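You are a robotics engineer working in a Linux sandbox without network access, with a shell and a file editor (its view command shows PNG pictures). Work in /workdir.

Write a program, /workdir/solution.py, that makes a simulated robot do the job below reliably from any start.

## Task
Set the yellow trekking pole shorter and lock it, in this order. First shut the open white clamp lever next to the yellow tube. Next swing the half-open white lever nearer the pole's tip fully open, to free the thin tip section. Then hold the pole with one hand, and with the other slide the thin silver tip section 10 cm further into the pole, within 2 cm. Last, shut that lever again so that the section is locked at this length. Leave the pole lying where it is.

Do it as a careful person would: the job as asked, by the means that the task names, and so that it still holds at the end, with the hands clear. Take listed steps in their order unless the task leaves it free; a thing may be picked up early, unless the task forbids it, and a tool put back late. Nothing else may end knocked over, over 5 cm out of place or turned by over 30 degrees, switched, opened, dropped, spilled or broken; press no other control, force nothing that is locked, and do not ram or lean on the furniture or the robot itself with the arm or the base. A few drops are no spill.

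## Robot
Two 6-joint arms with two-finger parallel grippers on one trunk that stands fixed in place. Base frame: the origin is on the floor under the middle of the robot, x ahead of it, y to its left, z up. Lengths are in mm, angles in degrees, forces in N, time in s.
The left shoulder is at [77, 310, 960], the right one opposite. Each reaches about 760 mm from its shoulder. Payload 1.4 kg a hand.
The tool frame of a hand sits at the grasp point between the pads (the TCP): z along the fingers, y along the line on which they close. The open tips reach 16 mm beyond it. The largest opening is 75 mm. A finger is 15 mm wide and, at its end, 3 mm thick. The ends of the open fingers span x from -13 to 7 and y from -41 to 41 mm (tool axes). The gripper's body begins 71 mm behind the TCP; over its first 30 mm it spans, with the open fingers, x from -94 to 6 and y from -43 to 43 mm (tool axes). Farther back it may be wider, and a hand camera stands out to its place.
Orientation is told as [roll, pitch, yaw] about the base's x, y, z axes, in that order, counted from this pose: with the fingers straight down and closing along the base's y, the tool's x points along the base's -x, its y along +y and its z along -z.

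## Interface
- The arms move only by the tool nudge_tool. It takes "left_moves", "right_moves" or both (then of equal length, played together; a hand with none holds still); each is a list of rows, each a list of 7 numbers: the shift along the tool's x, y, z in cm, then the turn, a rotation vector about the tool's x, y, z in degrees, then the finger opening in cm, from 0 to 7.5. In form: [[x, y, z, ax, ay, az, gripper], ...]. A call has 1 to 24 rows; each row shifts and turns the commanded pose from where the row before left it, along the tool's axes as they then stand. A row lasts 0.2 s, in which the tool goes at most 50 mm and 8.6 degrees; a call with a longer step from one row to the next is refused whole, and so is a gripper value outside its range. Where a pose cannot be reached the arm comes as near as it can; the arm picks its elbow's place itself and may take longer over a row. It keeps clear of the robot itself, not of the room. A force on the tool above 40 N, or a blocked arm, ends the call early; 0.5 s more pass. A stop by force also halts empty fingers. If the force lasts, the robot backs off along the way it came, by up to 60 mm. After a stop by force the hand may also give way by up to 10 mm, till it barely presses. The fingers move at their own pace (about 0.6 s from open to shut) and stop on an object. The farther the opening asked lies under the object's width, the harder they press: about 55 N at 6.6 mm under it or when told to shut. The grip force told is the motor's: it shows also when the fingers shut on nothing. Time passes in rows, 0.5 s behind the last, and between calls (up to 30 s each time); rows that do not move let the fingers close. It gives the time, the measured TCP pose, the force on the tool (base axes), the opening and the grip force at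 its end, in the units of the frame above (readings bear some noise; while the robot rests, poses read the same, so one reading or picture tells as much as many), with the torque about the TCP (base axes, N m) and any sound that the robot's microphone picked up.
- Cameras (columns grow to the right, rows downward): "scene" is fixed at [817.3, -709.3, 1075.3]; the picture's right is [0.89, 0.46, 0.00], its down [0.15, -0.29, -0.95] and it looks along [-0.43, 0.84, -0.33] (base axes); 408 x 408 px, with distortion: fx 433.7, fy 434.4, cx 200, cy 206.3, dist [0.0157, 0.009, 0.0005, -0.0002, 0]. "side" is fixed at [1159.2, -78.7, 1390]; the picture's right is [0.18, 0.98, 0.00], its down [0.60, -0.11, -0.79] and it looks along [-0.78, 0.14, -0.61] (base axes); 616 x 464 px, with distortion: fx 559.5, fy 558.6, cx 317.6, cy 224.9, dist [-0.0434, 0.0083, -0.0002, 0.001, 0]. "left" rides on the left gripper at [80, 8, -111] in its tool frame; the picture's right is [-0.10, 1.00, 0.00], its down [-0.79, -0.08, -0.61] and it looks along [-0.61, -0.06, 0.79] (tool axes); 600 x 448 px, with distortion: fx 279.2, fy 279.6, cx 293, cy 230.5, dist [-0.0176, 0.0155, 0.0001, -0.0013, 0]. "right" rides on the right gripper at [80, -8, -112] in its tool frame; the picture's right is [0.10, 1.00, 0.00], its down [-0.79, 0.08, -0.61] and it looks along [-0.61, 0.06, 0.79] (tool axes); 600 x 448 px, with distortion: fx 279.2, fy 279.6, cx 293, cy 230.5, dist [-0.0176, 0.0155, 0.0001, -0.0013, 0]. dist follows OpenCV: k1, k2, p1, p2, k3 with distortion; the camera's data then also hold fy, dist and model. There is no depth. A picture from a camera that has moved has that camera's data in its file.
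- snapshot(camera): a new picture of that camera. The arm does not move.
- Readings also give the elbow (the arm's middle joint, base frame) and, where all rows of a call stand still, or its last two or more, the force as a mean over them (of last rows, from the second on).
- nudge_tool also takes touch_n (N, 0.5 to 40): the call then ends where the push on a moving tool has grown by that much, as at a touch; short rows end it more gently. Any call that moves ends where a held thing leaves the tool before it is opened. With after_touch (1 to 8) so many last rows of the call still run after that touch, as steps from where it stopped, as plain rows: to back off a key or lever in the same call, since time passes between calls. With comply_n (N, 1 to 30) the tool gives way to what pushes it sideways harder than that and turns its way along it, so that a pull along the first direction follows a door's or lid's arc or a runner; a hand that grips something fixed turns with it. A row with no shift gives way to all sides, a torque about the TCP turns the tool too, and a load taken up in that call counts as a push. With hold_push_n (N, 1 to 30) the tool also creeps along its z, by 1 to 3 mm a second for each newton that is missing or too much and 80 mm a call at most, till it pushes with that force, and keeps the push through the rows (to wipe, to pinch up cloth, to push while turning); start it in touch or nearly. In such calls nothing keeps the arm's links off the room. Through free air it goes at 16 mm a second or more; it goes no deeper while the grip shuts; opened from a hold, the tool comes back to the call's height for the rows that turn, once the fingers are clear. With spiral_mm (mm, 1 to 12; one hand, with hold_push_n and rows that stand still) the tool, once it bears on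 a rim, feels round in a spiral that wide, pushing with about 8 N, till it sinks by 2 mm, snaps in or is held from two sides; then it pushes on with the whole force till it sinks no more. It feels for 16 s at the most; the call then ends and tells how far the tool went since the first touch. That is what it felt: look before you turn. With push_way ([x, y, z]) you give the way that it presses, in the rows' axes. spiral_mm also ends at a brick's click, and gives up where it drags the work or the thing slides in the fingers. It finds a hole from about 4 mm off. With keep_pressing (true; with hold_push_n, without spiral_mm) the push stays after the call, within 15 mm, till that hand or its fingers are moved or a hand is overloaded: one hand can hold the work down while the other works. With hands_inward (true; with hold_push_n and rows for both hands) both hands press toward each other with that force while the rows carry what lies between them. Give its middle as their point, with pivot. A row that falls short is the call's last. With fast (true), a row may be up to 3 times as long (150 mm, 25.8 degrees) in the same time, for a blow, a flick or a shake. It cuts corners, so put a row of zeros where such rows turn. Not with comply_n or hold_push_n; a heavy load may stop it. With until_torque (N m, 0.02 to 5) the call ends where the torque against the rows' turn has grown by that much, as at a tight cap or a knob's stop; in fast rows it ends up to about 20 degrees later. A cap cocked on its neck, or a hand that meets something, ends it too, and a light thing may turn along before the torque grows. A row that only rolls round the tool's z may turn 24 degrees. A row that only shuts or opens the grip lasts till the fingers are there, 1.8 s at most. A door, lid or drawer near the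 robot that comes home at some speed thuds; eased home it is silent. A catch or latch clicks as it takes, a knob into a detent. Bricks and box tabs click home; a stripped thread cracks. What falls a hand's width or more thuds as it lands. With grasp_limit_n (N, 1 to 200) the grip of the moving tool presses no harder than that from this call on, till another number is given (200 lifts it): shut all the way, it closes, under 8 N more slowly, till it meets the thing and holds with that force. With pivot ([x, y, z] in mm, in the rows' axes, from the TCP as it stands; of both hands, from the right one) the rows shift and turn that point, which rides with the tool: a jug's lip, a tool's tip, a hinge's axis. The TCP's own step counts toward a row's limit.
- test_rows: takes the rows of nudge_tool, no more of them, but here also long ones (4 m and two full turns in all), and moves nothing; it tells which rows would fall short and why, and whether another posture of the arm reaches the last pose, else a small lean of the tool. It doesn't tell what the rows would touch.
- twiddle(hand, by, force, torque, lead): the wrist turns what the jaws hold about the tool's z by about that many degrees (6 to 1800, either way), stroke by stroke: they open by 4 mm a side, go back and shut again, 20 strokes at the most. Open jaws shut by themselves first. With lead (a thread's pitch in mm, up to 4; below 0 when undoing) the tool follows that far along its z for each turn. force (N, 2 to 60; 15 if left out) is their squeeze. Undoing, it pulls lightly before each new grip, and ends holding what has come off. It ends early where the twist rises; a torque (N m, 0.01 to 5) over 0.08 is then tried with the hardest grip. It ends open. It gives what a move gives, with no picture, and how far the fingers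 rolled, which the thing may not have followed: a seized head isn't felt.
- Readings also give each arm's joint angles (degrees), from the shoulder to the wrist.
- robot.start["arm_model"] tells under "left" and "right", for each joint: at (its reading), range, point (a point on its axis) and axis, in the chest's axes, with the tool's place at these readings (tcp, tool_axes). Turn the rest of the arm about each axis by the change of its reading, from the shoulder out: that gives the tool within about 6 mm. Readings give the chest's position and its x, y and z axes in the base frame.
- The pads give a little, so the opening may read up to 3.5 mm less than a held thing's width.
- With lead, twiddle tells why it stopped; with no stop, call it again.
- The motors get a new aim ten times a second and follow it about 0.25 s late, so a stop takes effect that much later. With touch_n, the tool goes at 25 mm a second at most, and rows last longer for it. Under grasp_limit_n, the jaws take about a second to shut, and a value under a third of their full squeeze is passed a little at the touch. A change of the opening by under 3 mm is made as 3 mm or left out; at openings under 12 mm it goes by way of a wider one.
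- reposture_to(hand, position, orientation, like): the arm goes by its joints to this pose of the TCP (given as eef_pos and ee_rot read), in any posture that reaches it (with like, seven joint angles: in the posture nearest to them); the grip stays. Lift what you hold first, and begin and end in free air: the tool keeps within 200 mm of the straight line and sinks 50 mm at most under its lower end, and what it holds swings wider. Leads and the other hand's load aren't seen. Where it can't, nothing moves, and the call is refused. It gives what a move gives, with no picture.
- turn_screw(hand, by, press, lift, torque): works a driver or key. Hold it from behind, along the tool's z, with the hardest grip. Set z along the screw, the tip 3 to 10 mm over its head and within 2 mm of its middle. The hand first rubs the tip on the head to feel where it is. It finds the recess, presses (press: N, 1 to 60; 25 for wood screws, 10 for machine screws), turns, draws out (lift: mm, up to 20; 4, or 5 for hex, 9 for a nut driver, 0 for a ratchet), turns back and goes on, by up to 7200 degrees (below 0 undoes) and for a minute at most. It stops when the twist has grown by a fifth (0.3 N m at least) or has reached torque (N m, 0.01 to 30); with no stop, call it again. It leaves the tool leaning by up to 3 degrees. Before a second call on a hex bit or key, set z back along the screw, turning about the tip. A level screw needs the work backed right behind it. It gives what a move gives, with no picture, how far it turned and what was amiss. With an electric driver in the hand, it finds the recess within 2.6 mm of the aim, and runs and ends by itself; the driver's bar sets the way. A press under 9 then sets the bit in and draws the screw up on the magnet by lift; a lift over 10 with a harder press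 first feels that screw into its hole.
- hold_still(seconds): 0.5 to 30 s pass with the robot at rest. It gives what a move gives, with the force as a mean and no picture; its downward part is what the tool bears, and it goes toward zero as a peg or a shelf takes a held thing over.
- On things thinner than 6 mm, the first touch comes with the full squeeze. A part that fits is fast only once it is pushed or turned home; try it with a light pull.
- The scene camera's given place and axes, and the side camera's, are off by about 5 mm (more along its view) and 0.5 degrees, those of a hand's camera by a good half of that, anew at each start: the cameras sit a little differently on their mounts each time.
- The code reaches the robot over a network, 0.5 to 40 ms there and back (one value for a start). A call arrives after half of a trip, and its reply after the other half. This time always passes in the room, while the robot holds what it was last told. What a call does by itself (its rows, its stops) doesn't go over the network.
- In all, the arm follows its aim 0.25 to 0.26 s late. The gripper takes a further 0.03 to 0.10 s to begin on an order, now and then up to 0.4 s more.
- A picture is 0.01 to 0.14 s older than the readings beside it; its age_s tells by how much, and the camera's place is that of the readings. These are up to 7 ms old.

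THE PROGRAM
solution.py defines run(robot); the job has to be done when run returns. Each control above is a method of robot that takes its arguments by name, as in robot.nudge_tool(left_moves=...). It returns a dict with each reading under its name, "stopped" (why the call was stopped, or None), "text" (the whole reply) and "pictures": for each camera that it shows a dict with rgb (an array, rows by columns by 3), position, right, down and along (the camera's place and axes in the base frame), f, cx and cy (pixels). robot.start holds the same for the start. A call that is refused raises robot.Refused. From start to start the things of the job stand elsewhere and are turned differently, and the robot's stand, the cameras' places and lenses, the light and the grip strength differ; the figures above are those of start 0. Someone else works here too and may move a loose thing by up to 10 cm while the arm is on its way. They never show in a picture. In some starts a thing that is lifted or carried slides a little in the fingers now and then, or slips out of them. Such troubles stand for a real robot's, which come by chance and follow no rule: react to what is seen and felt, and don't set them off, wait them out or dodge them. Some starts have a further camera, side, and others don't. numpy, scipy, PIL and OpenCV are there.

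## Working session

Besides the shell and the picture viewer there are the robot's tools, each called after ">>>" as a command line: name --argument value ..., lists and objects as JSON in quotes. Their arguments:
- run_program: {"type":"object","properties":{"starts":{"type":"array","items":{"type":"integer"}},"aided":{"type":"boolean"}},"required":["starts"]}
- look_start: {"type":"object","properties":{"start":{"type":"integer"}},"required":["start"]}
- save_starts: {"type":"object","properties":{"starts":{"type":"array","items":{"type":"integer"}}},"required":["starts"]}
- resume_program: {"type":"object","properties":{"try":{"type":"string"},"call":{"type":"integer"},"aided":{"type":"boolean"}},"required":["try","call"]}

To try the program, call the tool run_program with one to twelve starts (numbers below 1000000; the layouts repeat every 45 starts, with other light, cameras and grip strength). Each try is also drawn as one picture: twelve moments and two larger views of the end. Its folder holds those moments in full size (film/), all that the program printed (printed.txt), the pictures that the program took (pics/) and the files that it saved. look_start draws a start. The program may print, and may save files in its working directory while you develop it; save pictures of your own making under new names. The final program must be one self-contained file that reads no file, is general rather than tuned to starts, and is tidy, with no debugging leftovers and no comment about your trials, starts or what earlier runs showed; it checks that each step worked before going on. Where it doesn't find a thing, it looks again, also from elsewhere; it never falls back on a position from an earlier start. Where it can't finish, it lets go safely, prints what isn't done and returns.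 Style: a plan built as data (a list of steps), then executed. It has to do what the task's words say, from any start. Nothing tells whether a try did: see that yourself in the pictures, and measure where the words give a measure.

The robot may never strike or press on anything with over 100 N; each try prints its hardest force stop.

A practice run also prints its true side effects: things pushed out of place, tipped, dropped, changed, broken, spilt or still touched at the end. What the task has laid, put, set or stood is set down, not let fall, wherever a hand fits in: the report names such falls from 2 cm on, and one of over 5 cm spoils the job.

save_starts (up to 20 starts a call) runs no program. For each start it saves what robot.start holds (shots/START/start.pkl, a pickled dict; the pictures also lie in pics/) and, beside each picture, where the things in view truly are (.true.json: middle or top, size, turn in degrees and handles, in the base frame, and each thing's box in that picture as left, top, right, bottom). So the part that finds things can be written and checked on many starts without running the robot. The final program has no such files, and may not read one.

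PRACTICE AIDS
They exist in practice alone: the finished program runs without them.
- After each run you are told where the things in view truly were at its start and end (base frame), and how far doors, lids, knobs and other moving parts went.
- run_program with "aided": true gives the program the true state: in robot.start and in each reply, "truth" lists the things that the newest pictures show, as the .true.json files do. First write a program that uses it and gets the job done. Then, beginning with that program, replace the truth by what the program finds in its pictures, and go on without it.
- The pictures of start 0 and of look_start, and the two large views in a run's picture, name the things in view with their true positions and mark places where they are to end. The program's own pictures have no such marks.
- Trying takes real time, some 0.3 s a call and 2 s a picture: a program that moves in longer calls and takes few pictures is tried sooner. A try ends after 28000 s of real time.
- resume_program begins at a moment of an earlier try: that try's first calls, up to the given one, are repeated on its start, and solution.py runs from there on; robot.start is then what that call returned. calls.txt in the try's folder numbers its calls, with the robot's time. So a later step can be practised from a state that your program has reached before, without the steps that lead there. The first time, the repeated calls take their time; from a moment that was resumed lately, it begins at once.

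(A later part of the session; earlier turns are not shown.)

```bash
cd /workdir; ls; wc -l src/*; cat build.sh key.sh; cat src/a_base.py src/b_pole.py
```

```text
build.sh
dv.py
e1.py
e2.py
e3.py
e4.py
e5.py
e6.py
key.sh
kin.py
lib0.py
mm.py
mont.py
pics
rp.py
runs
shots
solution.py
src
src_v1
start0
summ.py
t1.py
t10.py
t11.py
t12.py
t2.py
t3.py
t4.py
t5.py
t6.py
t7.py
t8.py
t9.py
v
   40 src/a_base.py
  133 src/b_pole.py
  285 src/c_view.py
  111 src/d_arm.py
  123 src/e_stance.py
  173 src/f_hand.py
  289 src/g_job.py
   65 src/z_dev.py
 1219 total
#!/bin/bash
cd /workdir; cat src/[a-g]_*.py > solution.py
if [ "$1" != final ]; then cat src/z_dev.py >> solution.py; fi
python -c "import ast;ast.parse(open('solution.py').read())"
#!/bin/bash
for d in /workdir/runs/$1_*; do echo "# $(basename $d)"; grep -E "${2:-TOUCH|SLID|SILVER|NOT}|FAIL|LOOSE|!!|Error|PRINT [CNT][^h]|SOUND" $d/log.txt | cut -c1-130; done
"""Shorten the yellow trekking pole by 10 cm and lock it again.

One hand holds the pole down by its yellow tube while the other works the levers and the
tip section. Lengths are in mm, angles in degrees and forces in N.
"""
import itertools
from copy import copy
from dataclasses import dataclass, replace
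from functools import cached_property, partial

import cv2
import numpy as np
from scipy.linalg import block_diag
from scipy.spatial.transform import Rotation

UP = np.array([0.0, 0.0, 1.0])


class Failure(Exception):
    """A step could not be done."""


def unit(v):
    v = np.asarray(v, float)
    return v / np.linalg.norm(v, axis=-1, keepdims=True)


def turn(rotvec):
    """Rotation matrix (or matrices) of a rotation vector in degrees."""
    return Rotation.from_rotvec(np.array(rotvec, float), degrees=True).as_matrix()


def rotvec(matrix):
    return Rotation.from_matrix(matrix).as_rotvec(degrees=True)


def tool_axes(roll_pitch_yaw):
    """The tool's axes, as columns, from an orientation as the robot tells it."""
    return Rotation.from_euler("xyz", roll_pitch_yaw, degrees=True).as_matrix() @ np.diag([-1.0, 1.0, -1.0])


# ---------------------------------------------------------------- the pole
# Pole coordinates: t runs along the axis from the upper lever towards the tip, s sideways
# (the way the levers shut) and h upwards.

YELLOW, GREY, BLACK, DARK = range(4)        # the channels of View.features
YELLOW_TUBE = (-278.0, -71.0)
YELLOW_WIDTH, TIP_WIDTH = 18.0, 14.0
UPPER, LOWER = 0, 1
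LEVER_PLACES = (0.0, 147.0)
LEVER_OPEN = 110.0
PIVOT = np.array([-17.3, 12.0])
BLADE = np.array([                          # s and h from the pivot when shut, half thickness, half width
    [0, 0, 4.3, 10.5], [6, 2.6, 2.2, 9.3], [12, 4.0, 1.8, 8.4], [18, 4.2, 1.7, 8.6], [24, 2.6, 1.6, 8.8], [31, -1.6, 1.4, 8.0]])
MOUTH = 160.0                               # where the tip section leaves the lower clamp
PARTS = [                                   # look, from t, to t, radius there and there, how sharp the outline is
    (BLACK, -465, -315, 15.0, 14.0, 0),
    (BLACK, -315, -278, 12.0, 11.5, 1),
    (YELLOW, -278, -88, 9.0, 9.0, 1),
    (BLACK, -58, -26, 9.0, 9.0, 1),
    (BLACK, -26, -9, 10.5, 13.2, 1),
    (BLACK, -9, 12, 13.2, 13.2, 1),
    (GREY, 13, 120.5, 8.0, 8.0, 1),
    (BLACK, 120.5, 138, 9.5, 12.2, 1),
    (BLACK, 138, 159, 12.2, 12.2, 1),
]
FERRULE = [(0, 14, 8.0, 8.0), (14, 70, 6.5, 4.0)]
RINGS = [                                   # channel, t, its side, radius before and after, clear run, sharpness
    (YELLOW, -278.0, 1, 11.5, 9.0, 30, 2.0),
    (YELLOW, YELLOW_TUBE[1], -1, 9.0, 9.0, 30, 0.5),
    (DARK, 13.0, -1, 12.5, 8.0, 20, 2.0),
    (DARK, 120.5, 1, 8.0, 9.5, 14, 3.0),
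    (DARK, MOUTH, -1, 11.5, 7.0, 20, 2.0),
] + [(DARK, t - 0.7 * side, side, 8.0, 8.0, 0.9, 1.0) for t in (18.5, 43.5, 68.5) for side in (-1, 1)]
ZIGZAG = ((-75, 105), (-13, 13))            # the yellow ends in a slant: angle from the top, and shift along t


@dataclass
class Edges:
    """Points on outlines and colour borders, in pole coordinates."""
    points: np.ndarray
    inward: np.ndarray                      # towards the side where the channel is high
    channel: np.ndarray
    depth: np.ndarray                       # how far both sides keep their look
    sharpness: np.ndarray                   # how exactly the place is known

    @property
    def rings(self):
        return self.inward[:, 0] != 0

    def where(self, chosen):
        return Edges(*(values[chosen] for values in vars(self).values()))


def blade_points(angle):
    """The lever's middle line (s, h) at this angle."""
    c, s = np.cos(np.radians(angle)), np.sin(np.radians(angle))
    return PIVOT + BLADE[:, :2] @ np.array([[c, s], [-s, c]])


def bent(points, changes):
    """Points after changes (dt, ds, dh, yaw, pitch) of the pole's pose, in its old coordinates."""
    spin = turn(np.stack([0 * changes[..., 3], -changes[..., 4], changes[..., 3]], -1))
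    return points @ np.swapaxes(spin, -1, -2) + changes[..., None, :3]


@dataclass(frozen=True)
class Pole:
    """Where the pole is believed to lie and how it is set."""
    origin: np.ndarray
    axis: np.ndarray
    doubt: np.ndarray                       # covariance of dt, ds, dh, yaw and pitch
    silver: float = 205.0                   # length of the tip section's bare tube
    levers: tuple = (LEVER_OPEN, LEVER_OPEN / 2)
    roll: float = 0.0
    bare_from: float = -np.inf              # before this t a hand may cover it

    @cached_property
    def frame(self):
        side = unit(np.cross(UP, self.axis))
        return turn(self.roll * self.axis) @ np.column_stack([self.axis, side, np.cross(self.axis, side)])

    def world(self, points):
        return self.origin + np.asarray(points, float) @ self.frame.T

    def local(self, points):
        return (points - self.origin) @ self.frame

    def changed(self, change, doubt):
        origin, ahead = self.world(bent(np.array([[0.0, 0, 0], [1, 0, 0]]), change))
        return replace(self, origin=origin, axis=ahead - origin, doubt=doubt)

    def turn_effect(self, centre):
        """The change of pose for each degree that the pole is turned about the centre, about the base's axes."""
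        shifts = np.cross(np.radians(np.eye(3)), self.origin - centre) @ self.frame
        return np.vstack([shifts.T, self.frame[:, 2], -self.frame[:, 1]])

    def loosened(self, centre, degrees, shift):
        """The same pole, less sure by a turn about the centre and a shift; each has one size, or one for t, s and h."""
        effect = np.hstack([np.eye(5, 3) * shift, self.turn_effect(centre) @ self.frame * degrees])
        return replace(self, doubt=self.doubt + effect @ effect.T)

    def edges(self, eye, spacing):
        """The edges that are seen from the eye, clear of the levers, their lugs and the holding hand."""
        eye = self.local(eye)
        along, front = np.eye(3)[0], unit(eye * (0, 1, 1))
        across = np.cross(along, front)
        end = MOUTH + self.silver
        parts = PARTS + [(GREY, MOUTH, end, 7.0, 7.0, 1)]
        parts += [(GREY, end + t0, end + t1, r0, r1, 0) for t0, t1, r0, r1 in FERRULE]
        rows = []
        for channel, t0, t1, r0, r1, sharpness in parts:
            for t in np.arange(t0 + spacing / 2, t1, spacing):
                r = np.interp(t, (t0, t1), (r0, r1))
                rows += [[*(t * along + side * r * across), *(-side * across), channel, r, sharpness] for side in (-1, 1)]
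        for channel, t, side, before, after, run, sharpness in RINGS + [(DARK, end, 1, 7.0, 8.0, 14, 0)]:
            r = before if eye[0] < t else after
            for u in np.linspace(-0.6, 0.6, 5) * min(before, after):
                point = t * along + u * across + np.sqrt(r * r - u * u) * front
                around = np.degrees(np.arctan2(point[1], point[2]))
                if t == YELLOW_TUBE[1]:
                    point[0] += np.interp(around, *ZIGZAG, period=360)
                if run > 1 or abs(around) < 45:
                    rows.append([*point, *(side * along), channel, run, sharpness])
        rows = np.array(rows)
        balls = np.array([[t, *point, 10.0] for t, angle in zip(LEVER_PLACES, self.levers)
                          for point in [(PIVOT[0], 0.0), *blade_points(angle)[::2], blade_points(angle)[-1]]])
        passing = np.linalg.norm(np.cross(balls[:, :3] - eye, unit(rows[:, :3] - eye)[:, None]), axis=-1)
        behind = (balls[:, :3] - eye) @ unit(rows[:, :3] - eye).T > np.linalg.norm(rows[:, :3] - eye, axis=1)
        clear = (passing > balls[:, 3]) | (behind.T & (rows[:, 3:4] != 0))
        rows = rows[clear.all(1) & (rows[:, 0] > self.bare_from)]
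        return Edges(rows[:, :3], rows[:, 3:6], rows[:, 6].astype(int), rows[:, 7], rows[:, 8])
```

```bash
cd /workdir; cat src/c_view.py
```

```text
# ---------------------------------------------------------------- pictures

class View:
    """A picture with its camera model and the colour features that tell the pole's parts."""

    def __init__(self, picture):
        self.eye = np.array(picture["position"], float)
        u, _, vt = np.linalg.svd(np.array([picture[k] for k in ("right", "down", "along")], float))
        self.axes = u @ vt
        self.focal = np.array([picture["f"], picture.get("fy", picture["f"])])
        self.centre = np.array([picture["cx"], picture["cy"]])
        self.dist = np.array(picture.get("dist", np.zeros(5)), float)
        r, g, b = cv2.split(cv2.GaussianBlur(picture["rgb"].astype(np.float32), (0, 0), 0.7))
        yellow = np.clip((np.minimum(r, g) - b - np.abs(r - g)) / (r + g + b + 40), 0, None) / 0.16
        grey = np.clip((b - r) / (r + b + 20), -0.4, 0.05) / 0.2
        dark = -np.log((r + g + b) / 3 + 12)
        self.features = np.stack([yellow, grey, 0.6 * dark + 0.4 * grey, dark / 0.7])
        self.clear = np.ones(r.shape, np.uint8)

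    def project(self, points):
        local = (points - self.eye) @ self.axes.T
        depth = np.maximum(local[..., 2], 1.0)
        x, y = np.clip(local[..., 0] / depth, -2, 2), np.clip(local[..., 1] / depth, -2, 2)
        k1, k2, p1, p2, k3 = self.dist
        rr = x * x + y * y
        capped = np.minimum(rr, 2.5)
        gain = 1 + capped * (k1 + capped * (k2 + capped * k3))
        lensed = np.stack([x * gain + 2 * p1 * x * y + p2 * (rr + 2 * x * x),
                           y * gain + p1 * (rr + 2 * y * y) + 2 * p2 * x * y], -1)
        return lensed * self.focal + self.centre

    def rays(self, pixels):
        matrix = np.array([[self.focal[0], 0, self.centre[0]], [0, self.focal[1], self.centre[1]], [0, 0, 1]])
        flat = cv2.undistortPoints(np.array(pixels, float).reshape(-1, 1, 2), matrix, self.dist)[:, 0]
        return unit(np.column_stack([flat, np.ones(len(flat))]) @ self.axes)

    def hide(self, points, margin):
        """Leave out the part of the picture that a convex body covers."""
        hull = cv2.convexHull(np.round(self.project(points)).astype(np.int32))
        cv2.fillConvexPoly(self.clear, hull, 0)
        cv2.polylines(self.clear, [hull], True, 0, 2 * margin + 1)

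    def sample(self, channel, pixels):
        """Interpolated feature values; NaN where the picture does not show them."""
        rows, columns = self.clear.shape
        x, y = pixels[..., 0], pixels[..., 1]
        inside = (x >= 0) & (x < columns - 1) & (y >= 0) & (y < rows - 1)
        i, j = np.clip(y, 0, rows - 2).astype(int), np.clip(x, 0, columns - 2).astype(int)
        u, v, f = x - j, y - i, self.features
        value = ((f[channel, i, j] * (1 - u) + f[channel, i, j + 1] * u) * (1 - v)
                 + (f[channel, i + 1, j] * (1 - u) + f[channel, i + 1, j + 1] * u) * v)
        return np.where(inside & (self.clear[i, j] > 0), value, np.nan)

    def contrast(self, pole, edges, changes, depth):
        """For each change of the pole's pose: by how much each edge's channel is higher at this depth inside than outside."""
        step = edges.inward * depth[:, None]
        inner, outer = (self.sample(edges.channel, self.project(pole.world(bent(edges.points + k * step, changes)))) for k in (1, -1))
        return inner - outer

    def match(self, pole, edges, changes, width):
        """How well the pole as a whole fits; the wider, the more roughly it is judged."""
        contrast = np.clip(self.contrast(pole, edges, changes, width * edges.depth), -0.5, 1) - 0.25
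        return np.nan_to_num(contrast) @ (np.where(edges.rings, 3.0, np.where(edges.channel == YELLOW, 1.5, 1.0)) * (edges.depth > 1))

    def ring_match(self, pole, rings, changes):
        """How exactly the colour borders and scale marks fit."""
        contrast = sum(np.nan_to_num(np.tanh(self.contrast(pole, rings, changes, np.minimum(rings.depth, depth))) - 0.1)
                       for depth in (1, 2, 4, 8))
        return contrast @ np.where(rings.depth > 1, 0.6, 0.25)

    def edge_offsets(self, channel, pixels, ways, reach):
        """Seek each edge across itself: how far along its way it lies and how strong it is (NaN if hidden)."""
        steps = np.arange(-reach - 1.5, reach + 1.6, 0.5)
        profile = self.sample(channel[:, None], pixels[:, None] + steps[:, None] * ways[:, None])
        rise = profile[:, 4:] - profile[:, :-4]
        seen = np.isfinite(rise).all(1)
        rise, steps = np.nan_to_num(rise), steps[2:-2]
        best = 1 + np.argmax(rise[:, 1:-1] * np.exp(-0.5 * (steps[1:-1] / reach) ** 2), 1)
        low, peak, high = (rise[np.arange(len(best)), best + k] for k in (-1, 0, 1))
        offset = steps[best] + 0.5 * np.clip(0.5 * (low - high) / np.minimum(low - 2 * peak + high, -1e-6), -1, 1)
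        return offset, np.where(seen, np.clip(peak / 0.35, 0, 1), np.nan)


@dataclass
class Fit:
    pole: Pole
    change: np.ndarray
    match: float
    share: float                            # of the edges in view that were found
    yellow: float                           # how many edge points of the yellow tube were found


def search(scores, mean, doubt, samples):
    """The change of pose, drawn about the mean, that does best under the scores, which are applied in turn."""
    rng = np.random.default_rng(0)
    information = np.linalg.inv(doubt)
    elite = mean[None]
    changes = rng.multivariate_normal(mean, 1.5 * doubt, samples)
    for score in scores:
        changes = np.vstack([elite, changes])
        merit = score(changes) - 0.6 * np.einsum("ni,ij,nj->n", changes - mean, information, changes - mean)
        elite = changes[np.argsort(-merit)[:20]]
        scatter = rng.multivariate_normal(np.zeros(5), 0.5 * np.cov(elite.T) + 0.002 * doubt, samples // 3)
        scatter[::3, 0] += rng.normal(0, np.sqrt(doubt[0, 0]), len(scatter[::3]))
        changes = elite[rng.integers(0, 10, len(scatter))] + scatter
    return elite[0]


def align_edges(view, pole, edges, change, reaches):
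    """Least-squares fit of the edges to the picture's. Gives the change, its covariance and how well each was found.

    Each side of each kind of tube may look thinner than it is: blur does that, and bare metal mirrors the table.
    """
    across = np.cross(np.eye(3)[0], unit(pole.local(view.eye) * (0, 1, 1)))
    kinds = list(itertools.product((YELLOW, GREY, BLACK), (-1, 1)))
    thinning = np.column_stack([(edges.channel == channel) & (side * edges.inward @ across > 0.5) for channel, side in kinds])
    scale = view.focal[0] / max(np.linalg.norm(pole.local(view.eye)[1:]), 100)
    mirrored = np.array([(channel == GREY) * 0.6 * scale * (1 + side * across[2]) ** 2 for channel, side in kinds])
    mean = np.r_[np.zeros(5), 0.1 + 0.7 * mirrored]
    prior = block_diag(np.linalg.inv(pole.doubt), np.diag((0.4 + mirrored) ** -2))
    state = np.r_[change, mean[5:]]
    for reach in reaches:
        nudged = view.project(pole.world(bent(edges.points, state[:5] + np.vstack([np.zeros(5), 0.05 * np.eye(5)]))))
        ways = unit(view.project(pole.world(bent(edges.points + 0.5 * edges.inward, state[:5]))) - nudged[0] + 1e-9)
        jacobian = np.hstack([((nudged[1:] - nudged[0]) * ways).sum(-1).T / 0.05, thinning])
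        offset, strength = view.edge_offsets(edges.channel, nudged[0] + (thinning @ state[5:])[:, None] * ways, ways, reach)
        step = np.zeros(len(state))
        for _ in range(4):
            miss = offset - jacobian @ step
            weight = 0.25 * np.nan_to_num(strength) * edges.sharpness / (1 + (miss / (0.4 * reach)) ** 2) ** 2
            information = prior + jacobian.T @ (weight[:, None] * jacobian)
            step = np.linalg.solve(information, jacobian.T @ (weight * offset) + prior @ (mean - state))
        state = state + step
    return state[:5], np.linalg.inv(information)[:5, :5], strength * (np.abs(miss) < 1.5)


def fit_pole(view, pole, samples=1200):
    """Fit the pole to a picture, with its present doubt as the prior: roughly, then its outline, then along itself."""
    rough = pole.edges(view.eye, 12.0)
    scores = [partial(view.match, pole, rough, width=width) for width in (0.9, 0.9, 0.9, 0.7, 0.5, 0.35)]
    change = search(scores, np.zeros(5), pole.doubt, samples)
    edges = pole.changed(change, pole.doubt).edges(view.eye, 5.0)
    edges = edges.where(edges.sharpness > 0)
    outline, doubt, _ = align_edges(view, pole, edges.where(~edges.rings), change, (5, 4, 3))
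    change = search([partial(view.ring_match, pole, edges.where(edges.rings))] * 5, outline, 2 * doubt, 2 * samples)
    change, doubt, found = align_edges(view, pole, edges, change, (3, 2.5, 2, 2))
    fitted = pole.changed(change, doubt)
    match = view.match(fitted, fitted.edges(view.eye, 12.0), np.zeros(5), 0.6)
    return Fit(fitted, change, match, np.nansum(found) / max(np.isfinite(found).sum(), 40), np.nansum(found[edges.channel == YELLOW]))


def pole_guesses(view, setting, tilt):
    """Level poles with this setting that would explain the long yellow patches of a picture, the likeliest first."""
    guesses = []
    for level in (0.75, 1.1):
        _, labels, stats, _ = cv2.connectedComponentsWithStats((view.features[YELLOW] * view.clear > level).astype(np.uint8))
        for label in [k for k in 1 + np.argsort(-stats[1:, cv2.CC_STAT_AREA])[:8] if stats[k, cv2.CC_STAT_AREA] > 40]:
            pixels = np.argwhere(labels == label)[:, ::-1].astype(float)
            middle = pixels.mean(0)
            _, spread, ways = np.linalg.svd(pixels - middle, full_matrices=False)
            rays = view.rays(middle + np.percentile((pixels - middle) @ ways[0], (1, 99))[:, None] * ways[0])
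            if spread[0] < 2 * spread[1] or rays[:, 2].max() > -0.05:
                continue
            drops = rays / -rays[:, 2:]
            drops *= np.diff(YELLOW_TUBE) / np.linalg.norm(drops[1] - drops[0])
            for share, order, end in itertools.product((1.0, 0.87, 0.75, 0.62, 0.5, 0.38), (1, -1), (0, 1)):
                ends = view.eye + share * drops[::order]
                axis = unit(ends[1] - ends[0])
                pole = Pole(ends[end] - YELLOW_TUBE[end] * axis, axis, np.zeros((5, 5)), **setting)
                if 500 < pole.origin[2] < 900 and np.hypot(*pole.origin[:2]) < 1000:
                    sight = np.r_[0.07 * (ends[end] - view.eye) @ pole.frame, 0, 0]
                    guesses.append(replace(pole, doubt=np.outer(sight, sight)).loosened(ends.mean(0), (0, tilt, 3), (8, 4, 4)))
    return sorted(guesses, key=lambda pole: -view.match(pole, pole.edges(view.eye, 12.0), np.zeros(5), 0.9))


def find_pole(view, setting, tilt):
    """Fits of the likeliest guesses that point each way."""
    guesses = pole_guesses(view, setting, tilt)
    ways = ([pole for pole in guesses if sign * pole.axis @ guesses[0].axis > 0][:2] for sign in (1, -1))
    return [fit_pole(view, pole, 600) for poles in ways for pole in poles]


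def measure_lever(view, pole, lever):
    """The lever's angle and the pole's roll under which the white blade best matches the picture, and how well it does."""
    t = LEVER_PLACES[lever]
    middle = view.project(pole.world([t, -8, 20]))
    if np.isnan(view.sample(DARK, middle)):
        return pole.levers[lever], pole.roll, 0.0
    scale = view.focal[0] / ((pole.world([t, -8, 20]) - view.eye) @ view.axes[2])
    half = int(48 * scale)
    corner = np.round(middle) - half
    grid = corner + np.indices((2 * half, 2 * half)).T
    white = 0.8 * view.sample(GREY, grid) - 0.7 * view.sample(DARK, grid)
    clamp = view.sample(DARK, view.project(pole.world([[t - k, s, 8] for k in range(14, 24, 2) for s in (-4, 0, 4)])))
    white = np.nan_to_num(np.clip(white + 0.7 * np.nanmedian(np.r_[clamp, -5.5]) - 0.25, 0, 0.8) / 0.8, nan=0.3).astype(np.float32)
    ring = np.array([[np.cos(k), np.sin(k)] for k in np.arange(8) * np.pi / 4])
    slack = max(1, round(1.2 * scale))

    def match(angle, roll):
        section = blade_points(angle)[:, None] + BLADE[:, None, 2:3] * ring
        sides = [np.dstack([np.repeat(t + side * BLADE[:, 3:], len(ring), 1), section]) for side in (-1, 1)]
        pixels = view.project(replace(pole, roll=roll).world(np.concatenate(sides, 1))) - corner
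        mask = np.zeros(white.shape, np.uint8)
        for pair in zip(pixels, pixels[1:]):
            cv2.fillConvexPoly(mask, cv2.convexHull(np.round(16 * np.vstack(pair)).astype(np.int32)), 1, shift=4)
        mask = mask[slack:-slack, slack:-slack].astype(np.float32)
        rim = mask - cv2.GaussianBlur(mask, (0, 0), 2.2 * scale)
        full = (rim * mask).sum() + 1e-6
        found = cv2.matchTemplate(white, rim, cv2.TM_CCORR).max()
        return (found - 0.3 * full) / scale ** 2 - (roll / 4) ** 2, found / full

    angle = max(range(0, 111, 10), key=lambda angle: match(angle, pole.roll))
    options = itertools.product(np.clip(angle + np.arange(-15, 16, 5), 0, LEVER_OPEN), pole.roll + np.arange(-9, 10, 3))
    angle, roll = max(set(options), key=lambda option: match(*option))
    return angle, roll, match(angle, roll)[1]


def measure_silver(view, pole):
    """The length of the bare tip tube, by where the darker ferrule and its point best fit, and how clearly they do."""
    lengths = np.arange(20.0, 340.0)
    front = unit(pole.local(view.eye) * (0, 1, 1))
    across = np.cross(np.eye(3)[0], front)

    def mean(channel, steps, offsets):
        points = (MOUTH + lengths[:, None, None, None] + np.array(steps)[:, None, None]) * np.eye(3)[0] + np.array(offsets)
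        return view.sample(channel, view.project(pole.world(points))).mean((1, 2))

    face, middle = [u * across + 6.5 * front for u in (-3, -1.5, 0, 1.5, 3)], [0 * across]
    ring = sum(np.tanh(2 * (mean(DARK, steps, face) - mean(DARK, -steps, face))) for steps in (np.arange(1, 4), np.arange(2, 12), np.arange(4, 30)))
    point = np.tanh(mean(GREY, range(55, 68), middle) - mean(GREY, range(84, 97), middle))
    score = np.nan_to_num(ring) / 3 + np.nan_to_num(point)
    best = np.argmax(score)
    return lengths[best], score[best] - score[np.abs(lengths - lengths[best]) > 15].max()


def locate_pole(views, setting):
    """The pole that best explains the pictures together, or None. Each comes with its camera's error in degrees and mm."""
    found = [(fit, view) for view, degrees, _ in views for fit in find_pole(view, setting, 0.2 + degrees) if fit.yellow > 20]
    best, best_match = None, 50.0
    for fit, source in sorted(found, key=lambda pair: -pair[0].match)[:3]:
        degrees, shift = next(error for view, *error in views if view is source)
        pole, match = fit.pole.loosened(source.eye, degrees, shift), fit.match
        for view, degrees, shift in views:
            if view is not source:
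                other = fit_pole(view, pole.loosened(view.eye, degrees, shift), 600)
                match += max(other.match, 0)
                if other.match > 40:
                    gain = pole.doubt @ np.linalg.inv(pole.loosened(view.eye, degrees, shift).doubt + other.pole.doubt)
                    pole = pole.changed(gain @ other.change, pole.doubt - gain @ pole.doubt)
        if match > best_match:
            best, best_match = pole, match
    return best


class Bearing:
    """Where the pole lies in one arm's readings, and the skew by which the hand is really turned from its reading."""

    def __init__(self, pole):
        self.pole = pole.loosened(pole.world([-100, 0, 0]), (0, 1.2, 1.2), 13.0)
        self.skew = np.zeros(3)
        self.doubt = block_diag(self.pole.doubt, 3.0 ** 2 * np.eye(3))

    def pose(self, place, axes, point):
        """The TCP and tool axes, as read, that put a point of the tool at the place, given in pole coordinates."""
        return self.pole.world(place - axes @ point), turn(-self.skew) @ self.pole.frame @ axes

    def loosen(self, centre, degrees, shift, skew):
        added = replace(self.pole, doubt=np.zeros((5, 5))).loosened(centre, degrees, shift).doubt
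        self.doubt = self.doubt + block_diag(added, skew ** 2 * np.eye(3))

    def expected(self, tcp):
        """The pole as the camera should show it, and how that depends on the bearing."""
        pole, back = self.pole, turn(-self.skew)
        effect = np.hstack([np.eye(5), -pole.turn_effect(tcp)])
        return replace(pole, origin=tcp + back @ (pole.origin - tcp), axis=back @ pole.axis,
                       roll=pole.roll - self.skew @ pole.axis, doubt=effect @ self.doubt @ effect.T), effect

    def update(self, tcp, fit):
        expected, effect = self.expected(tcp)
        gain = self.doubt @ effect.T @ np.linalg.inv(expected.doubt)
        step = gain @ fit.change
        self.doubt = self.doubt - gain @ (expected.doubt - fit.pole.doubt) @ gain.T
        self.pole, self.skew = self.pole.changed(step[:5], self.doubt[:5, :5]), self.skew + step[5:]
```

```bash
cd /workdir; cat src/d_arm.py src/e_stance.py src/f_hand.py
```

```text
# ---------------------------------------------------------------- arms

TIP = 16.0                                  # the fingertips reach this far beyond the TCP
HAND_BALLS = np.array([                     # x, y, z in tool axes and radius: the hand without its fingertips
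    [-25, 0, -22, 10], [-50, 0, -52, 12], [0, 0, -40, 14],
    [-80, 30, -82, 18], [-80, -30, -82, 18], [-8, 42, -76, 18], [-8, -42, -76, 18],
    [-44, 28, -92, 28], [-44, -28, -92, 28], [-44, 0, -135, 42], [-44, 0, -180, 45],
    [30, 0, -118, 14], [82, 0, -113, 24]], float)
TCP = np.zeros(3)
FINGERTIP = np.array([2.0, 0.0, TIP])       # the point between the fingertips
FINGER = np.array([                         # corners of one finger; y counts from its pad
    [6, 0, 16], [-2, 0, 16], [6, 3, 16], [6, 8, -12], [6, 22, -42], [6, 22, -64], [6, 0, -64],
    [-21, 0, -2], [-55, 0, -45], [-55, 0, -64]], float)
FINGER_EDGES = np.array([[0, 0.18, -0.98], [0, -0.18, -0.98], [-0.72, 0, -0.69]])     # from the fingertips upwards
FINGER_OUTLINE = np.array([                 # one finger as the hand's camera sees it, from the outer side round the tip
    [6, 17.7, -34], [6, 8, -11], [6, 5.4, 2], [6, 3, 16], [6, -0.6, 16], [-16, 0, -2], [-36, 0, -32]], float)
CAMERA = np.array([80.0, 0.0, -111.0])
PALM = np.array(list(itertools.product((6, -94), (-55, 55), (-62, -105))), float)
JOINT_FRICTION = np.array([0.15, 0.6, 0.25, 0.3, 0.2, 0.2])          # degrees that a joint trails its command
JOINT_STIFFNESS = np.array([80.0, 80.0, 80.0, 10.0, 10.0, 10.0])     # N m per radian


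def angle_about(axis, start, end):
    """The turn about the axis that takes one direction to the other."""
    return np.degrees(np.arctan2(np.cross(start, end) @ axis, (start * end).sum(-1) - (start @ axis) * (end @ axis)))


class Arm:
    """Kinematics of one arm. Every method takes joint angles with any number of leading axes."""
    JOINTS = [0, 1, 3, 4, 5, 6]

    def __init__(self, model, chest, chest_axes):
        self.home = np.array(model["at"])[self.JOINTS]
        self.limits = np.array(model["range"])[self.JOINTS]
        self.points = chest + np.array(model["point"])[self.JOINTS] @ chest_axes
        self.shafts = unit(np.array(model["axis"])[self.JOINTS] @ chest_axes)
        self.tcp = chest + np.array(model["tcp"]) @ chest_axes
        u, _, vt = np.linalg.svd((np.array(model["tool_axes"]) @ chest_axes).T)
        self.axes = u @ vt

    def forward(self, joints):
        """TCP, tool axes, and a point and the direction of each joint's axis."""
        joints = np.asarray(joints, float)
        lead = joints.shape[:-1]
        spins = turn((self.shafts * (joints - self.home)[..., None]).reshape(-1, 3)).reshape(*lead, 6, 3, 3)
        spin, shift = np.broadcast_to(np.eye(3), (*lead, 3, 3)), np.zeros((*lead, 3))
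        points, shafts = [], []
        for k in range(6):
            points.append(spin @ self.points[k] + shift)
            shafts.append(spin @ self.shafts[k])
            spin = spin @ spins[..., k, :, :]
            shift = points[-1] - spin @ self.points[k]
        return spin @ self.tcp + shift, spin @ self.axes, np.stack(points, -2), np.stack(shafts, -2)

    def inverse(self, tcp, axes):
        """Elbow-up joint angles for the poses; where the arm is too short, it is stretched towards them."""
        shape = np.broadcast_shapes(np.shape(tcp)[:-1], np.shape(axes)[:-2])
        tcp = np.broadcast_to(tcp, (*shape, 3)).reshape(-1, 3)
        spin = np.broadcast_to(axes, (*shape, 3, 3)).reshape(-1, 3, 3) @ self.axes.T
        base, shoulder, elbow, pitch, swing, roll = self.points
        upright, level, _, _, side, shaft = self.shafts
        wrist = roll + shaft * ((swing - roll) @ shaft)
        goal = tcp + spin @ (wrist - self.tcp) - base
        q0 = angle_about(upright, wrist - base, goal)
        back = turn(-q0[:, None] * upright)
        goal = base + (back @ goal[..., None])[..., 0]
        basis = np.column_stack([level, unit(side - level * (side @ level)), unit(np.cross(level, side))])
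        basis[:, 1:] *= np.sign(basis[:, 2] @ shaft)
        skew = angle_about(basis[:, 1], basis[:, 2], shaft)
        bend, q4, q5 = Rotation.from_matrix(basis.T @ back @ spin @ turn(skew * basis[:, 1]) @ basis).as_euler("XYZ", degrees=True).T
        q4 = (q4 - skew) * np.sign(basis[:, 1] @ side)
        reach = goal - turn(bend[:, None] * level) @ (wrist - pitch) - shoulder
        upper, fore = elbow - shoulder, pitch - elbow
        a, b = np.linalg.norm(upper), np.linalg.norm(fore)
        cosine = ((reach ** 2).sum(1) - a * a - b * b) / (2 * a * b)
        q2 = np.degrees(np.arccos(np.clip(cosine, -1, 1))) - angle_about(level, upper, fore)
        q1 = angle_about(level, upper + turn(q2[:, None] * level) @ fore, reach)
        joints = (self.home + np.column_stack([q0, q1, q2, bend - q1 - q2, q4, q5]) + 180) % 360 - 180
        return joints.reshape(*shape, 6)

    def room(self, joints):
        """How far each joint is from its limits; the elbow counts as at its limit when it is nearly straight."""
        return np.minimum(joints - self.limits[:, 0] - (0, 0, 22, 0, 0, 0), self.limits[:, 1] - joints)

    def deflection(self, joints, force):
        """How far the joints' command must lead for the fingertips to push with this force."""
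        tcp, axes, points, shafts = self.forward(joints)
        return np.degrees(np.cross(shafts, tcp + TIP * axes[:, 2] - points) @ force / 1000 / JOINT_STIFFNESS)

    def balls(self, joints):
        """Balls (x, y, z, radius) that fill the hand and then the arm."""
        tcp, axes, points, _ = self.forward(joints)
        hand = tcp[..., None, :] + HAND_BALLS[:, :3] @ np.swapaxes(axes, -1, -2)
        links = [points[..., k, :] + share * (points[..., k + 1, :] - points[..., k, :])
                 for k in (1, 2, 3) for share in (0.0, 0.25, 0.5, 0.75)] + [points[..., 4, :]]
        centres = np.concatenate([hand, np.stack(links, -2)], -2)
        radii = np.r_[HAND_BALLS[:, 3], np.full(len(links), 45.0)]
        return np.concatenate([centres, np.broadcast_to(radii[:, None], (*centres.shape[:-1], 1))], -1)

    def trunk_gap(self, balls):
        """Distance from the hand to the cross beam that carries the arms."""
        centre, half = np.array([40.0, 0.0, self.points[1, 2] - 135]), np.array([118.0, 437.0, 38.0])
        hand = balls[..., :len(HAND_BALLS), :]
        return (np.linalg.norm(np.maximum(np.abs(hand[..., :3] - centre) - half, 0), axis=-1) - hand[..., 3]).min(-1)


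def gap_between(balls, others):
    apart = np.linalg.norm(balls[..., :, None, :3] - others[..., None, :, :3], axis=-1)
    return (apart - balls[..., :, None, 3] - others[..., None, :, 3]).min((-1, -2))


# ---------------------------------------------------------------- choosing how each hand stands

HOVER = 80.0                                # height of the first look over each action
GRIP_HEIGHT = 5.0                           # of the TCP over the axis of a gripped tube
SLIDE = 100.0


@dataclass
class Stance:
    """Where along the pole a hand works, how it is turned in pole coordinates, and how well that suits the arm."""
    t: float
    axes: np.ndarray
    cost: float
    balls: np.ndarray


def shortfall(value, wanted, scale):
    return (np.maximum(wanted - value, 0) / scale) ** 2


def grip_cost(axes):
    """A tube on a table is best gripped with both fingers equally low."""
    return (np.degrees(np.arcsin(axes[:, 2, 1])) / 12) ** 2


def poke_cost(axes, way, overhang):
    """The fingers must not lean over a lever that they push; the camera sees best across the pole."""
    edges = FINGER_EDGES @ axes.transpose(0, 2, 1)
    leaning = np.degrees(np.arctan2(way * edges[..., 1], edges[..., 2])).max(-1)
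    return shortfall(-leaning, -overhang, 5) + 1.5 * axes[:, 0, 0] ** 2


@dataclass
class Action:
    """What decides a stance: places along the pole with their costs, and stops (dt, s, h) that must all be reached."""
    places: dict
    stops: list
    spins: range
    point: np.ndarray
    cost: object


def grip_action(places, runs):
    stops = [(dt, 0, GRIP_HEIGHT + h) for dt in runs for h in (HOVER, 0)]
    return Action(places, stops, range(-90, 91, 180), TCP, grip_cost)


def poke_action(lever, way, overhang):
    stops = [(0, -10, 25 + HOVER), (0, -15 - 38 * way, 60), (0, -15 - 38 * way, 30), (0, -15 + 18 * way, 20)]
    return Action({LEVER_PLACES[lever]: 0}, stops, range(0, 360, 15), FINGERTIP, partial(poke_cost, way=way, overhang=overhang))


HOLDING = grip_action({-130: 0.6, -160: 0.2, -190: 0, -220: 0, -245: 0.4}, [0])
SLIDING = grip_action({MOUTH + 50: 0.5, MOUTH + 65: 0, MOUTH + 80: 0}, [-10, SLIDE])
SHUTTING = [poke_action(lever, 1, 45) for lever in (UPPER, LOWER)]
OPENING = poke_action(LOWER, -1, 15)


def rate_stances(arm, bearing, action):
    """The best ways for the arm to stand for the action, the best first."""
    options = itertools.product(action.places, action.spins, range(-42, 43, 6), range(-48, 49, 6))
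    t, spin, side_lean, lean = np.array(list(options), float).T
    x, y, z = np.eye(3)
    axes = turn(side_lean[:, None] * x) @ turn(lean[:, None] * y) @ turn(spin[:, None] * z) @ np.column_stack([y, x, -z])
    joints = arm.inverse(*bearing.pose(t[:, None, None] * x + np.array(action.stops, float), axes[:, None], action.point))
    fits = (arm.room(joints) > 2).all((1, 2))
    if not fits.any():
        raise Failure("the arms cannot reach the pole as it lies")
    t, side_lean, lean, axes, joints = (values[fits] for values in (t, side_lean, lean, axes, joints))
    pole, balls = bearing.pole, arm.balls(joints)
    hand = balls[..., :len(HAND_BALLS), :]
    handle = [[*pole.world([k, 0, 6]), 24] for k in range(-470, -340, 25)]
    levers = [[*pole.world([k, s, 30]), 14] for k in LEVER_PLACES for s in (-24, -5)]
    shaft = [[*pole.world([k, 0, 0]), 11] for k in range(-330, 400, 15)]
    cost = (shortfall(arm.room(joints), 16, 5).sum(-1) + shortfall(joints[..., 2], 65, 16)
            + shortfall(arm.trunk_gap(balls), 40, 8)
            + shortfall((hand[..., 2] - hand[..., 3]).min(-1) - pole.origin[2], 8, 4)
            + shortfall(gap_between(hand[..., 2:, :], np.array(handle + levers + shaft)), 20, 5)).max(-1)
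    cost += (side_lean / 25) ** 2 + (lean / 22) ** 2 + action.cost(axes) + np.array([action.places[k] for k in t])
    return [Stance(t[k], axes[k], cost[k], balls[k]) for k in np.argsort(cost)[:200]]


def best_beside(stances, other_arm, like=None, unlike=()):
    """The best stance that keeps away from the other arm's balls and is turned like and unlike the given axes, and its cost."""
    apart = gap_between(np.array([stance.balls for stance in stances]), other_arm).min(-1)
    costs = np.array([stance.cost for stance in stances]) + shortfall(apart, 55, 10)
    axes = np.array([stance.axes for stance in stances])
    if like is not None:
        costs += np.linalg.norm(rotvec(axes @ like.T), axis=1) / 120
    for tried in unlike:
        costs += shortfall(np.linalg.norm(rotvec(axes @ tried.T), axis=1), 45, 25)
    return stances[np.argmin(costs)], costs.min()


def choose_hold(holder, worker, bearing):
    """The stance for holding that leaves the other arm the best ways to work, and that arm's first stance."""
    work = [rate_stances(worker, bearing, action) for action in (SHUTTING[UPPER], OPENING, SLIDING)]
    holds = rate_stances(holder, bearing, HOLDING)[:60]
    hold = min(holds, key=lambda hold: hold.cost + sum(best_beside(stances, hold.balls[-1])[1] for stances in work))
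    return hold, best_beside(work[0], hold.balls[-1])[0]


def viewpoints(arm, bearing, axes, other_arm, sights, aslant):
    """Places for the open fingertips, well apart and the best first, from which the camera sees the sights (t, s, h, worth)."""
    sights = np.array(sights, float)
    lowest = 60 + 42 * abs(axes[2, 1])
    places = np.array(list(itertools.product(np.arange(sights[:, 0].min() - 40, sights[:, 0].max() + 41, 12), range(-84, 85, 12),
                                             lowest + np.array([0, 15, 35, 60, 90]))))
    rays = sights[:, :3] - (places + axes @ (CAMERA - FINGERTIP))[:, None]
    x, y, z = np.moveaxis(rays @ axes, -1, 0)
    down, aside = np.degrees(np.arctan2(-x, z)), np.degrees(np.arctan2(np.abs(y), np.hypot(x, z)))
    seen = np.clip(np.minimum.reduce([down, 55 - down, np.maximum(np.minimum(39 - aside, 29 - down), 13 - aside)]) / 5, 0, 1)
    slant = np.abs(unit(rays)) @ (aslant, aslant / 2, 0)
    worth = (seen * (1 + slant) / np.linalg.norm(rays, axis=-1)) @ sights[:, 3]
    joints = arm.inverse(*bearing.pose(places, axes, FINGERTIP))
    balls = arm.balls(joints)
    worth /= 1 + (shortfall(arm.room(joints), 8, 2).sum(-1) + shortfall(gap_between(balls, other_arm), 50, 15)
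                  + shortfall(arm.trunk_gap(balls), 35, 8))
    while True:
        best = places[np.argmax(worth)]
        worth *= 1 - 0.7 * np.exp(-((places - best) ** 2).sum(1) / 40 ** 2)
        yield best

# ---------------------------------------------------------------- moving a hand

WIDE, POKING = 75.0, 8.0                    # finger openings
BRISK, GENTLE, CAREFUL = 40.0, 15.0, 5.0    # mm for each row of a move


def camera_offset(view, tcp, axes, gap):
    """By how much a hand's camera sits off its given place, from where its fingers appear, and the share of them found."""
    points, inward = [], []
    for side in (-1, 1):
        corners = tcp + (FINGER_OUTLINE + (0, gap / 2, 0)) * (1, side, 1) @ axes.T
        for start, end in zip(corners, corners[1:]):
            points += [start + share * (end - start) for share in (np.arange(6) + 0.5) / 6]
            run = view.project(end) - view.project(start)
            inward += [side * unit([run[1], -run[0]])] * 6
    points, inward = np.array(points), np.array(inward)
    channel = np.full(len(points), BLACK)
    options = np.array(list(itertools.product(np.arange(-9, 9.1, 1.5), repeat=3)))
    pixels = view.project(points - (options @ axes.T)[:, None])
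    contrast = np.tanh(view.sample(channel, pixels + 2.5 * inward) - view.sample(channel, pixels - 2.5 * inward))
    offset = options[np.argmax(np.nan_to_num(contrast).sum(1) - 0.5 * (options ** 2).sum(1) / 4 ** 2)]
    for reach in (3, 2.5, 2):
        pixels = view.project(points - (np.vstack([offset, offset + np.eye(3)]) @ axes.T)[:, None])
        miss, strength = view.edge_offsets(channel, pixels[0], inward, reach)
        jacobian = ((pixels[1:] - pixels[0]) * inward).sum(-1).T
        weight = np.nan_to_num(strength) / (1 + miss ** 2)
        offset = offset + np.linalg.solve(jacobian.T @ (weight[:, None] * jacobian) + np.eye(3) / 16, jacobian.T @ (weight * miss) - offset / 16)
    return offset, weight.mean()


def play(robot, hands, paths):
    """Lead each hand's command along its path of joint angles, all together, and take the new readings."""
    moves = {}
    for hand, path in paths.items():
        tcp, axes, _, _ = hand.arm.forward(np.vstack([hand.command, path]))
        back = axes[:-1].transpose(0, 2, 1)
        shifts = (back @ np.diff(tcp, axis=0)[..., None])[..., 0]
        moves[hand.side + "_moves"] = np.column_stack([shifts / 10, rotvec(back @ axes[1:]), np.full(len(path), hand.opening / 10)])
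        hand.command = path[-1]
    for first in range(0, len(path), 24):
        reply = robot.nudge_tool(**{name: rows[first:first + 24].tolist() for name, rows in moves.items()})
        for hand in hands:
            hand.read(reply)
        if reply["stopped"]:
            for hand in hands:
                hand.forget_command()
            raise Failure(reply["stopped"])
        if "out of reach" in reply["text"]:
            for hand in paths:
                hand.forget_command()
            return


class Hand:
    """One arm. Its joints are soft, so the command leads them by friction and sag, and by any push that is wanted."""

    def __init__(self, robot, side, hands):
        self.robot, self.side, self.hands = robot, side, hands
        start = robot.start
        self.arm = Arm(start["arm_model"][side], np.array(start["chest position"]), np.array(start["chest axes"]))
        self.read(start)
        self.forget_command()
        self.opening = self.gap
        self.bearing = self.last_look = None
        self.camera_offset, self.offset_quality = np.zeros(3), 0.3

    def read(self, reply):
        self.tcp, self.axes = np.array(reply[self.side + "_eef_pos"], float), tool_axes(reply[self.side + "_ee_rot"])
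        self.gap = reply[self.side + "_finger_gap"]
        self.joints = self.arm.inverse(self.tcp, self.axes)

    def forget_command(self):
        self.command = self.aim = self.joints
        self.lead, self.heading = np.zeros(6), np.zeros(6)

    @property
    def pole(self):
        return self.bearing.pole

    @property
    def stance_axes(self):
        return self.pole.frame.T @ turn(self.bearing.skew) @ self.axes

    def place(self, point):
        """Where a point of the tool is, in pole coordinates."""
        return self.pole.local(self.tcp) + self.stance_axes @ point

    def joints_for(self, place, axes, point):
        return self.arm.inverse(*self.bearing.pose(np.array(place, float), axes, point))

    def rows_needed(self, aim, pace):
        tcp, axes, _, _ = self.arm.forward(np.linspace(self.aim, aim, 13))
        steps = np.linalg.norm(np.diff(tcp, axis=0), axis=1) / pace
        turns = np.linalg.norm(rotvec(axes[1:] @ axes[:-1].transpose(0, 2, 1)), axis=1) / 6
        return int(12 * max(steps.max(), turns.max())) + 1

    def path_to(self, aim, rows):
        """The commands that take the joints to the aim. Friction is taken up first."""
        change = np.clip((aim - self.aim) / 0.3, -1, 1)
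        turnabout = np.abs(change) * (np.sign(change) - self.heading)
        self.heading, self.lead = self.heading + turnabout, self.lead + JOINT_FRICTION * turnabout
        path = np.linspace(self.aim, aim, rows + 1)[1:] + self.lead
        self.aim = aim
        return np.clip(path, self.arm.limits[:, 0] + 0.5, self.arm.limits[:, 1] - 0.5)

    def learn_lead(self):
        """In free air, what the joints fall short of their aim is sag and friction."""
        self.lead, self.aim = self.command - self.joints, self.joints

    def drive(self, aim, pace):
        play(self.robot, self.hands, {self: self.path_to(aim, self.rows_needed(aim, pace))})

    def move(self, place, axes, point, pace=GENTLE):
        """Move a point of the tool to a place in pole coordinates without correcting, as where something may be touched."""
        self.drive(self.joints_for(place, axes, point), pace)

    def go(self, place, axes, point, pace=GENTLE, within=6.0):
        """Move through free air, and correct until the point is that near to the place."""
        for _ in range(5):
            self.move(place, axes, point, pace)
            self.learn_lead()
            if np.linalg.norm(self.place(point) - place) < within:
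                return
        if np.linalg.norm(self.place(point) - place) > within + 12:
            raise Failure(f"the {self.side} hand is kept from its place")

    def press(self, force):
        """Bear down, 2 N at a time, on what the hand touches. Yields the force after each step."""
        touching = self.aim
        for push in np.linspace(0, force, int(np.ceil(force / 2)) + 1)[1:]:
            self.drive(touching + self.arm.deflection(touching, -push * UP), GENTLE)
            yield push

    def give(self):
        """How many mm the arm gives for each newton that it bears down."""
        return np.linalg.norm(self.arm.forward(self.joints + self.arm.deflection(self.joints, -UP))[0] - self.tcp)

    def set_fingers(self, opening):
        if opening != self.opening:
            self.opening = opening
            play(self.robot, self.hands, {self: np.tile(self.command, (3, 1))})

    def view(self):
        """A new picture from the hand's camera, with the hand itself left out."""
        view = View(self.robot.snapshot(camera=self.side)["pictures"][self.side])
        offset, quality = camera_offset(view, self.tcp, self.axes, self.gap)
        if quality > self.offset_quality:
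            self.camera_offset, self.offset_quality = offset, quality
        view.eye = view.eye + self.axes @ self.camera_offset
        for body in [(FINGER + (0, self.gap / 2, 0)) * (1, side, 1) for side in (-1, 1)] + [PALM]:
            view.hide(self.tcp + body @ self.axes.T, 4)
        return view

    def look(self, shift=1.0):
        """Correct the bearing from a new picture; the pole may have shifted that much. Gives the picture and the pole in it."""
        if self.last_look is not None:
            moved = np.linalg.norm(self.tcp - self.last_look[0])
            turned = np.linalg.norm(rotvec(self.axes @ self.last_look[1].T))
            self.bearing.loosen(self.tcp, 0.3 + 0.1 * shift, shift + 0.025 * moved + min(0.1 * turned, 8),
                                0.4 + 0.004 * moved + min(0.04 * turned, 3))
        self.last_look = self.tcp, self.axes
        view = self.view()
        loose = copy(self.bearing)
        loose.loosen(self.tcp, 4.0, 20.0, 0.5)
        fit, loose_fit = (fit_pole(view, bearing.expected(self.tcp)[0]) for bearing in (self.bearing, loose))
        if loose_fit.match > 1.2 * fit.match + 5:
            self.bearing, fit = loose, loose_fit
        if fit.share < 0.4 or fit.match < 8:
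            raise Failure(f"the {self.side} camera does not show the pole where it should be")
        self.bearing.update(self.tcp, fit)
        return view, fit.pole
```

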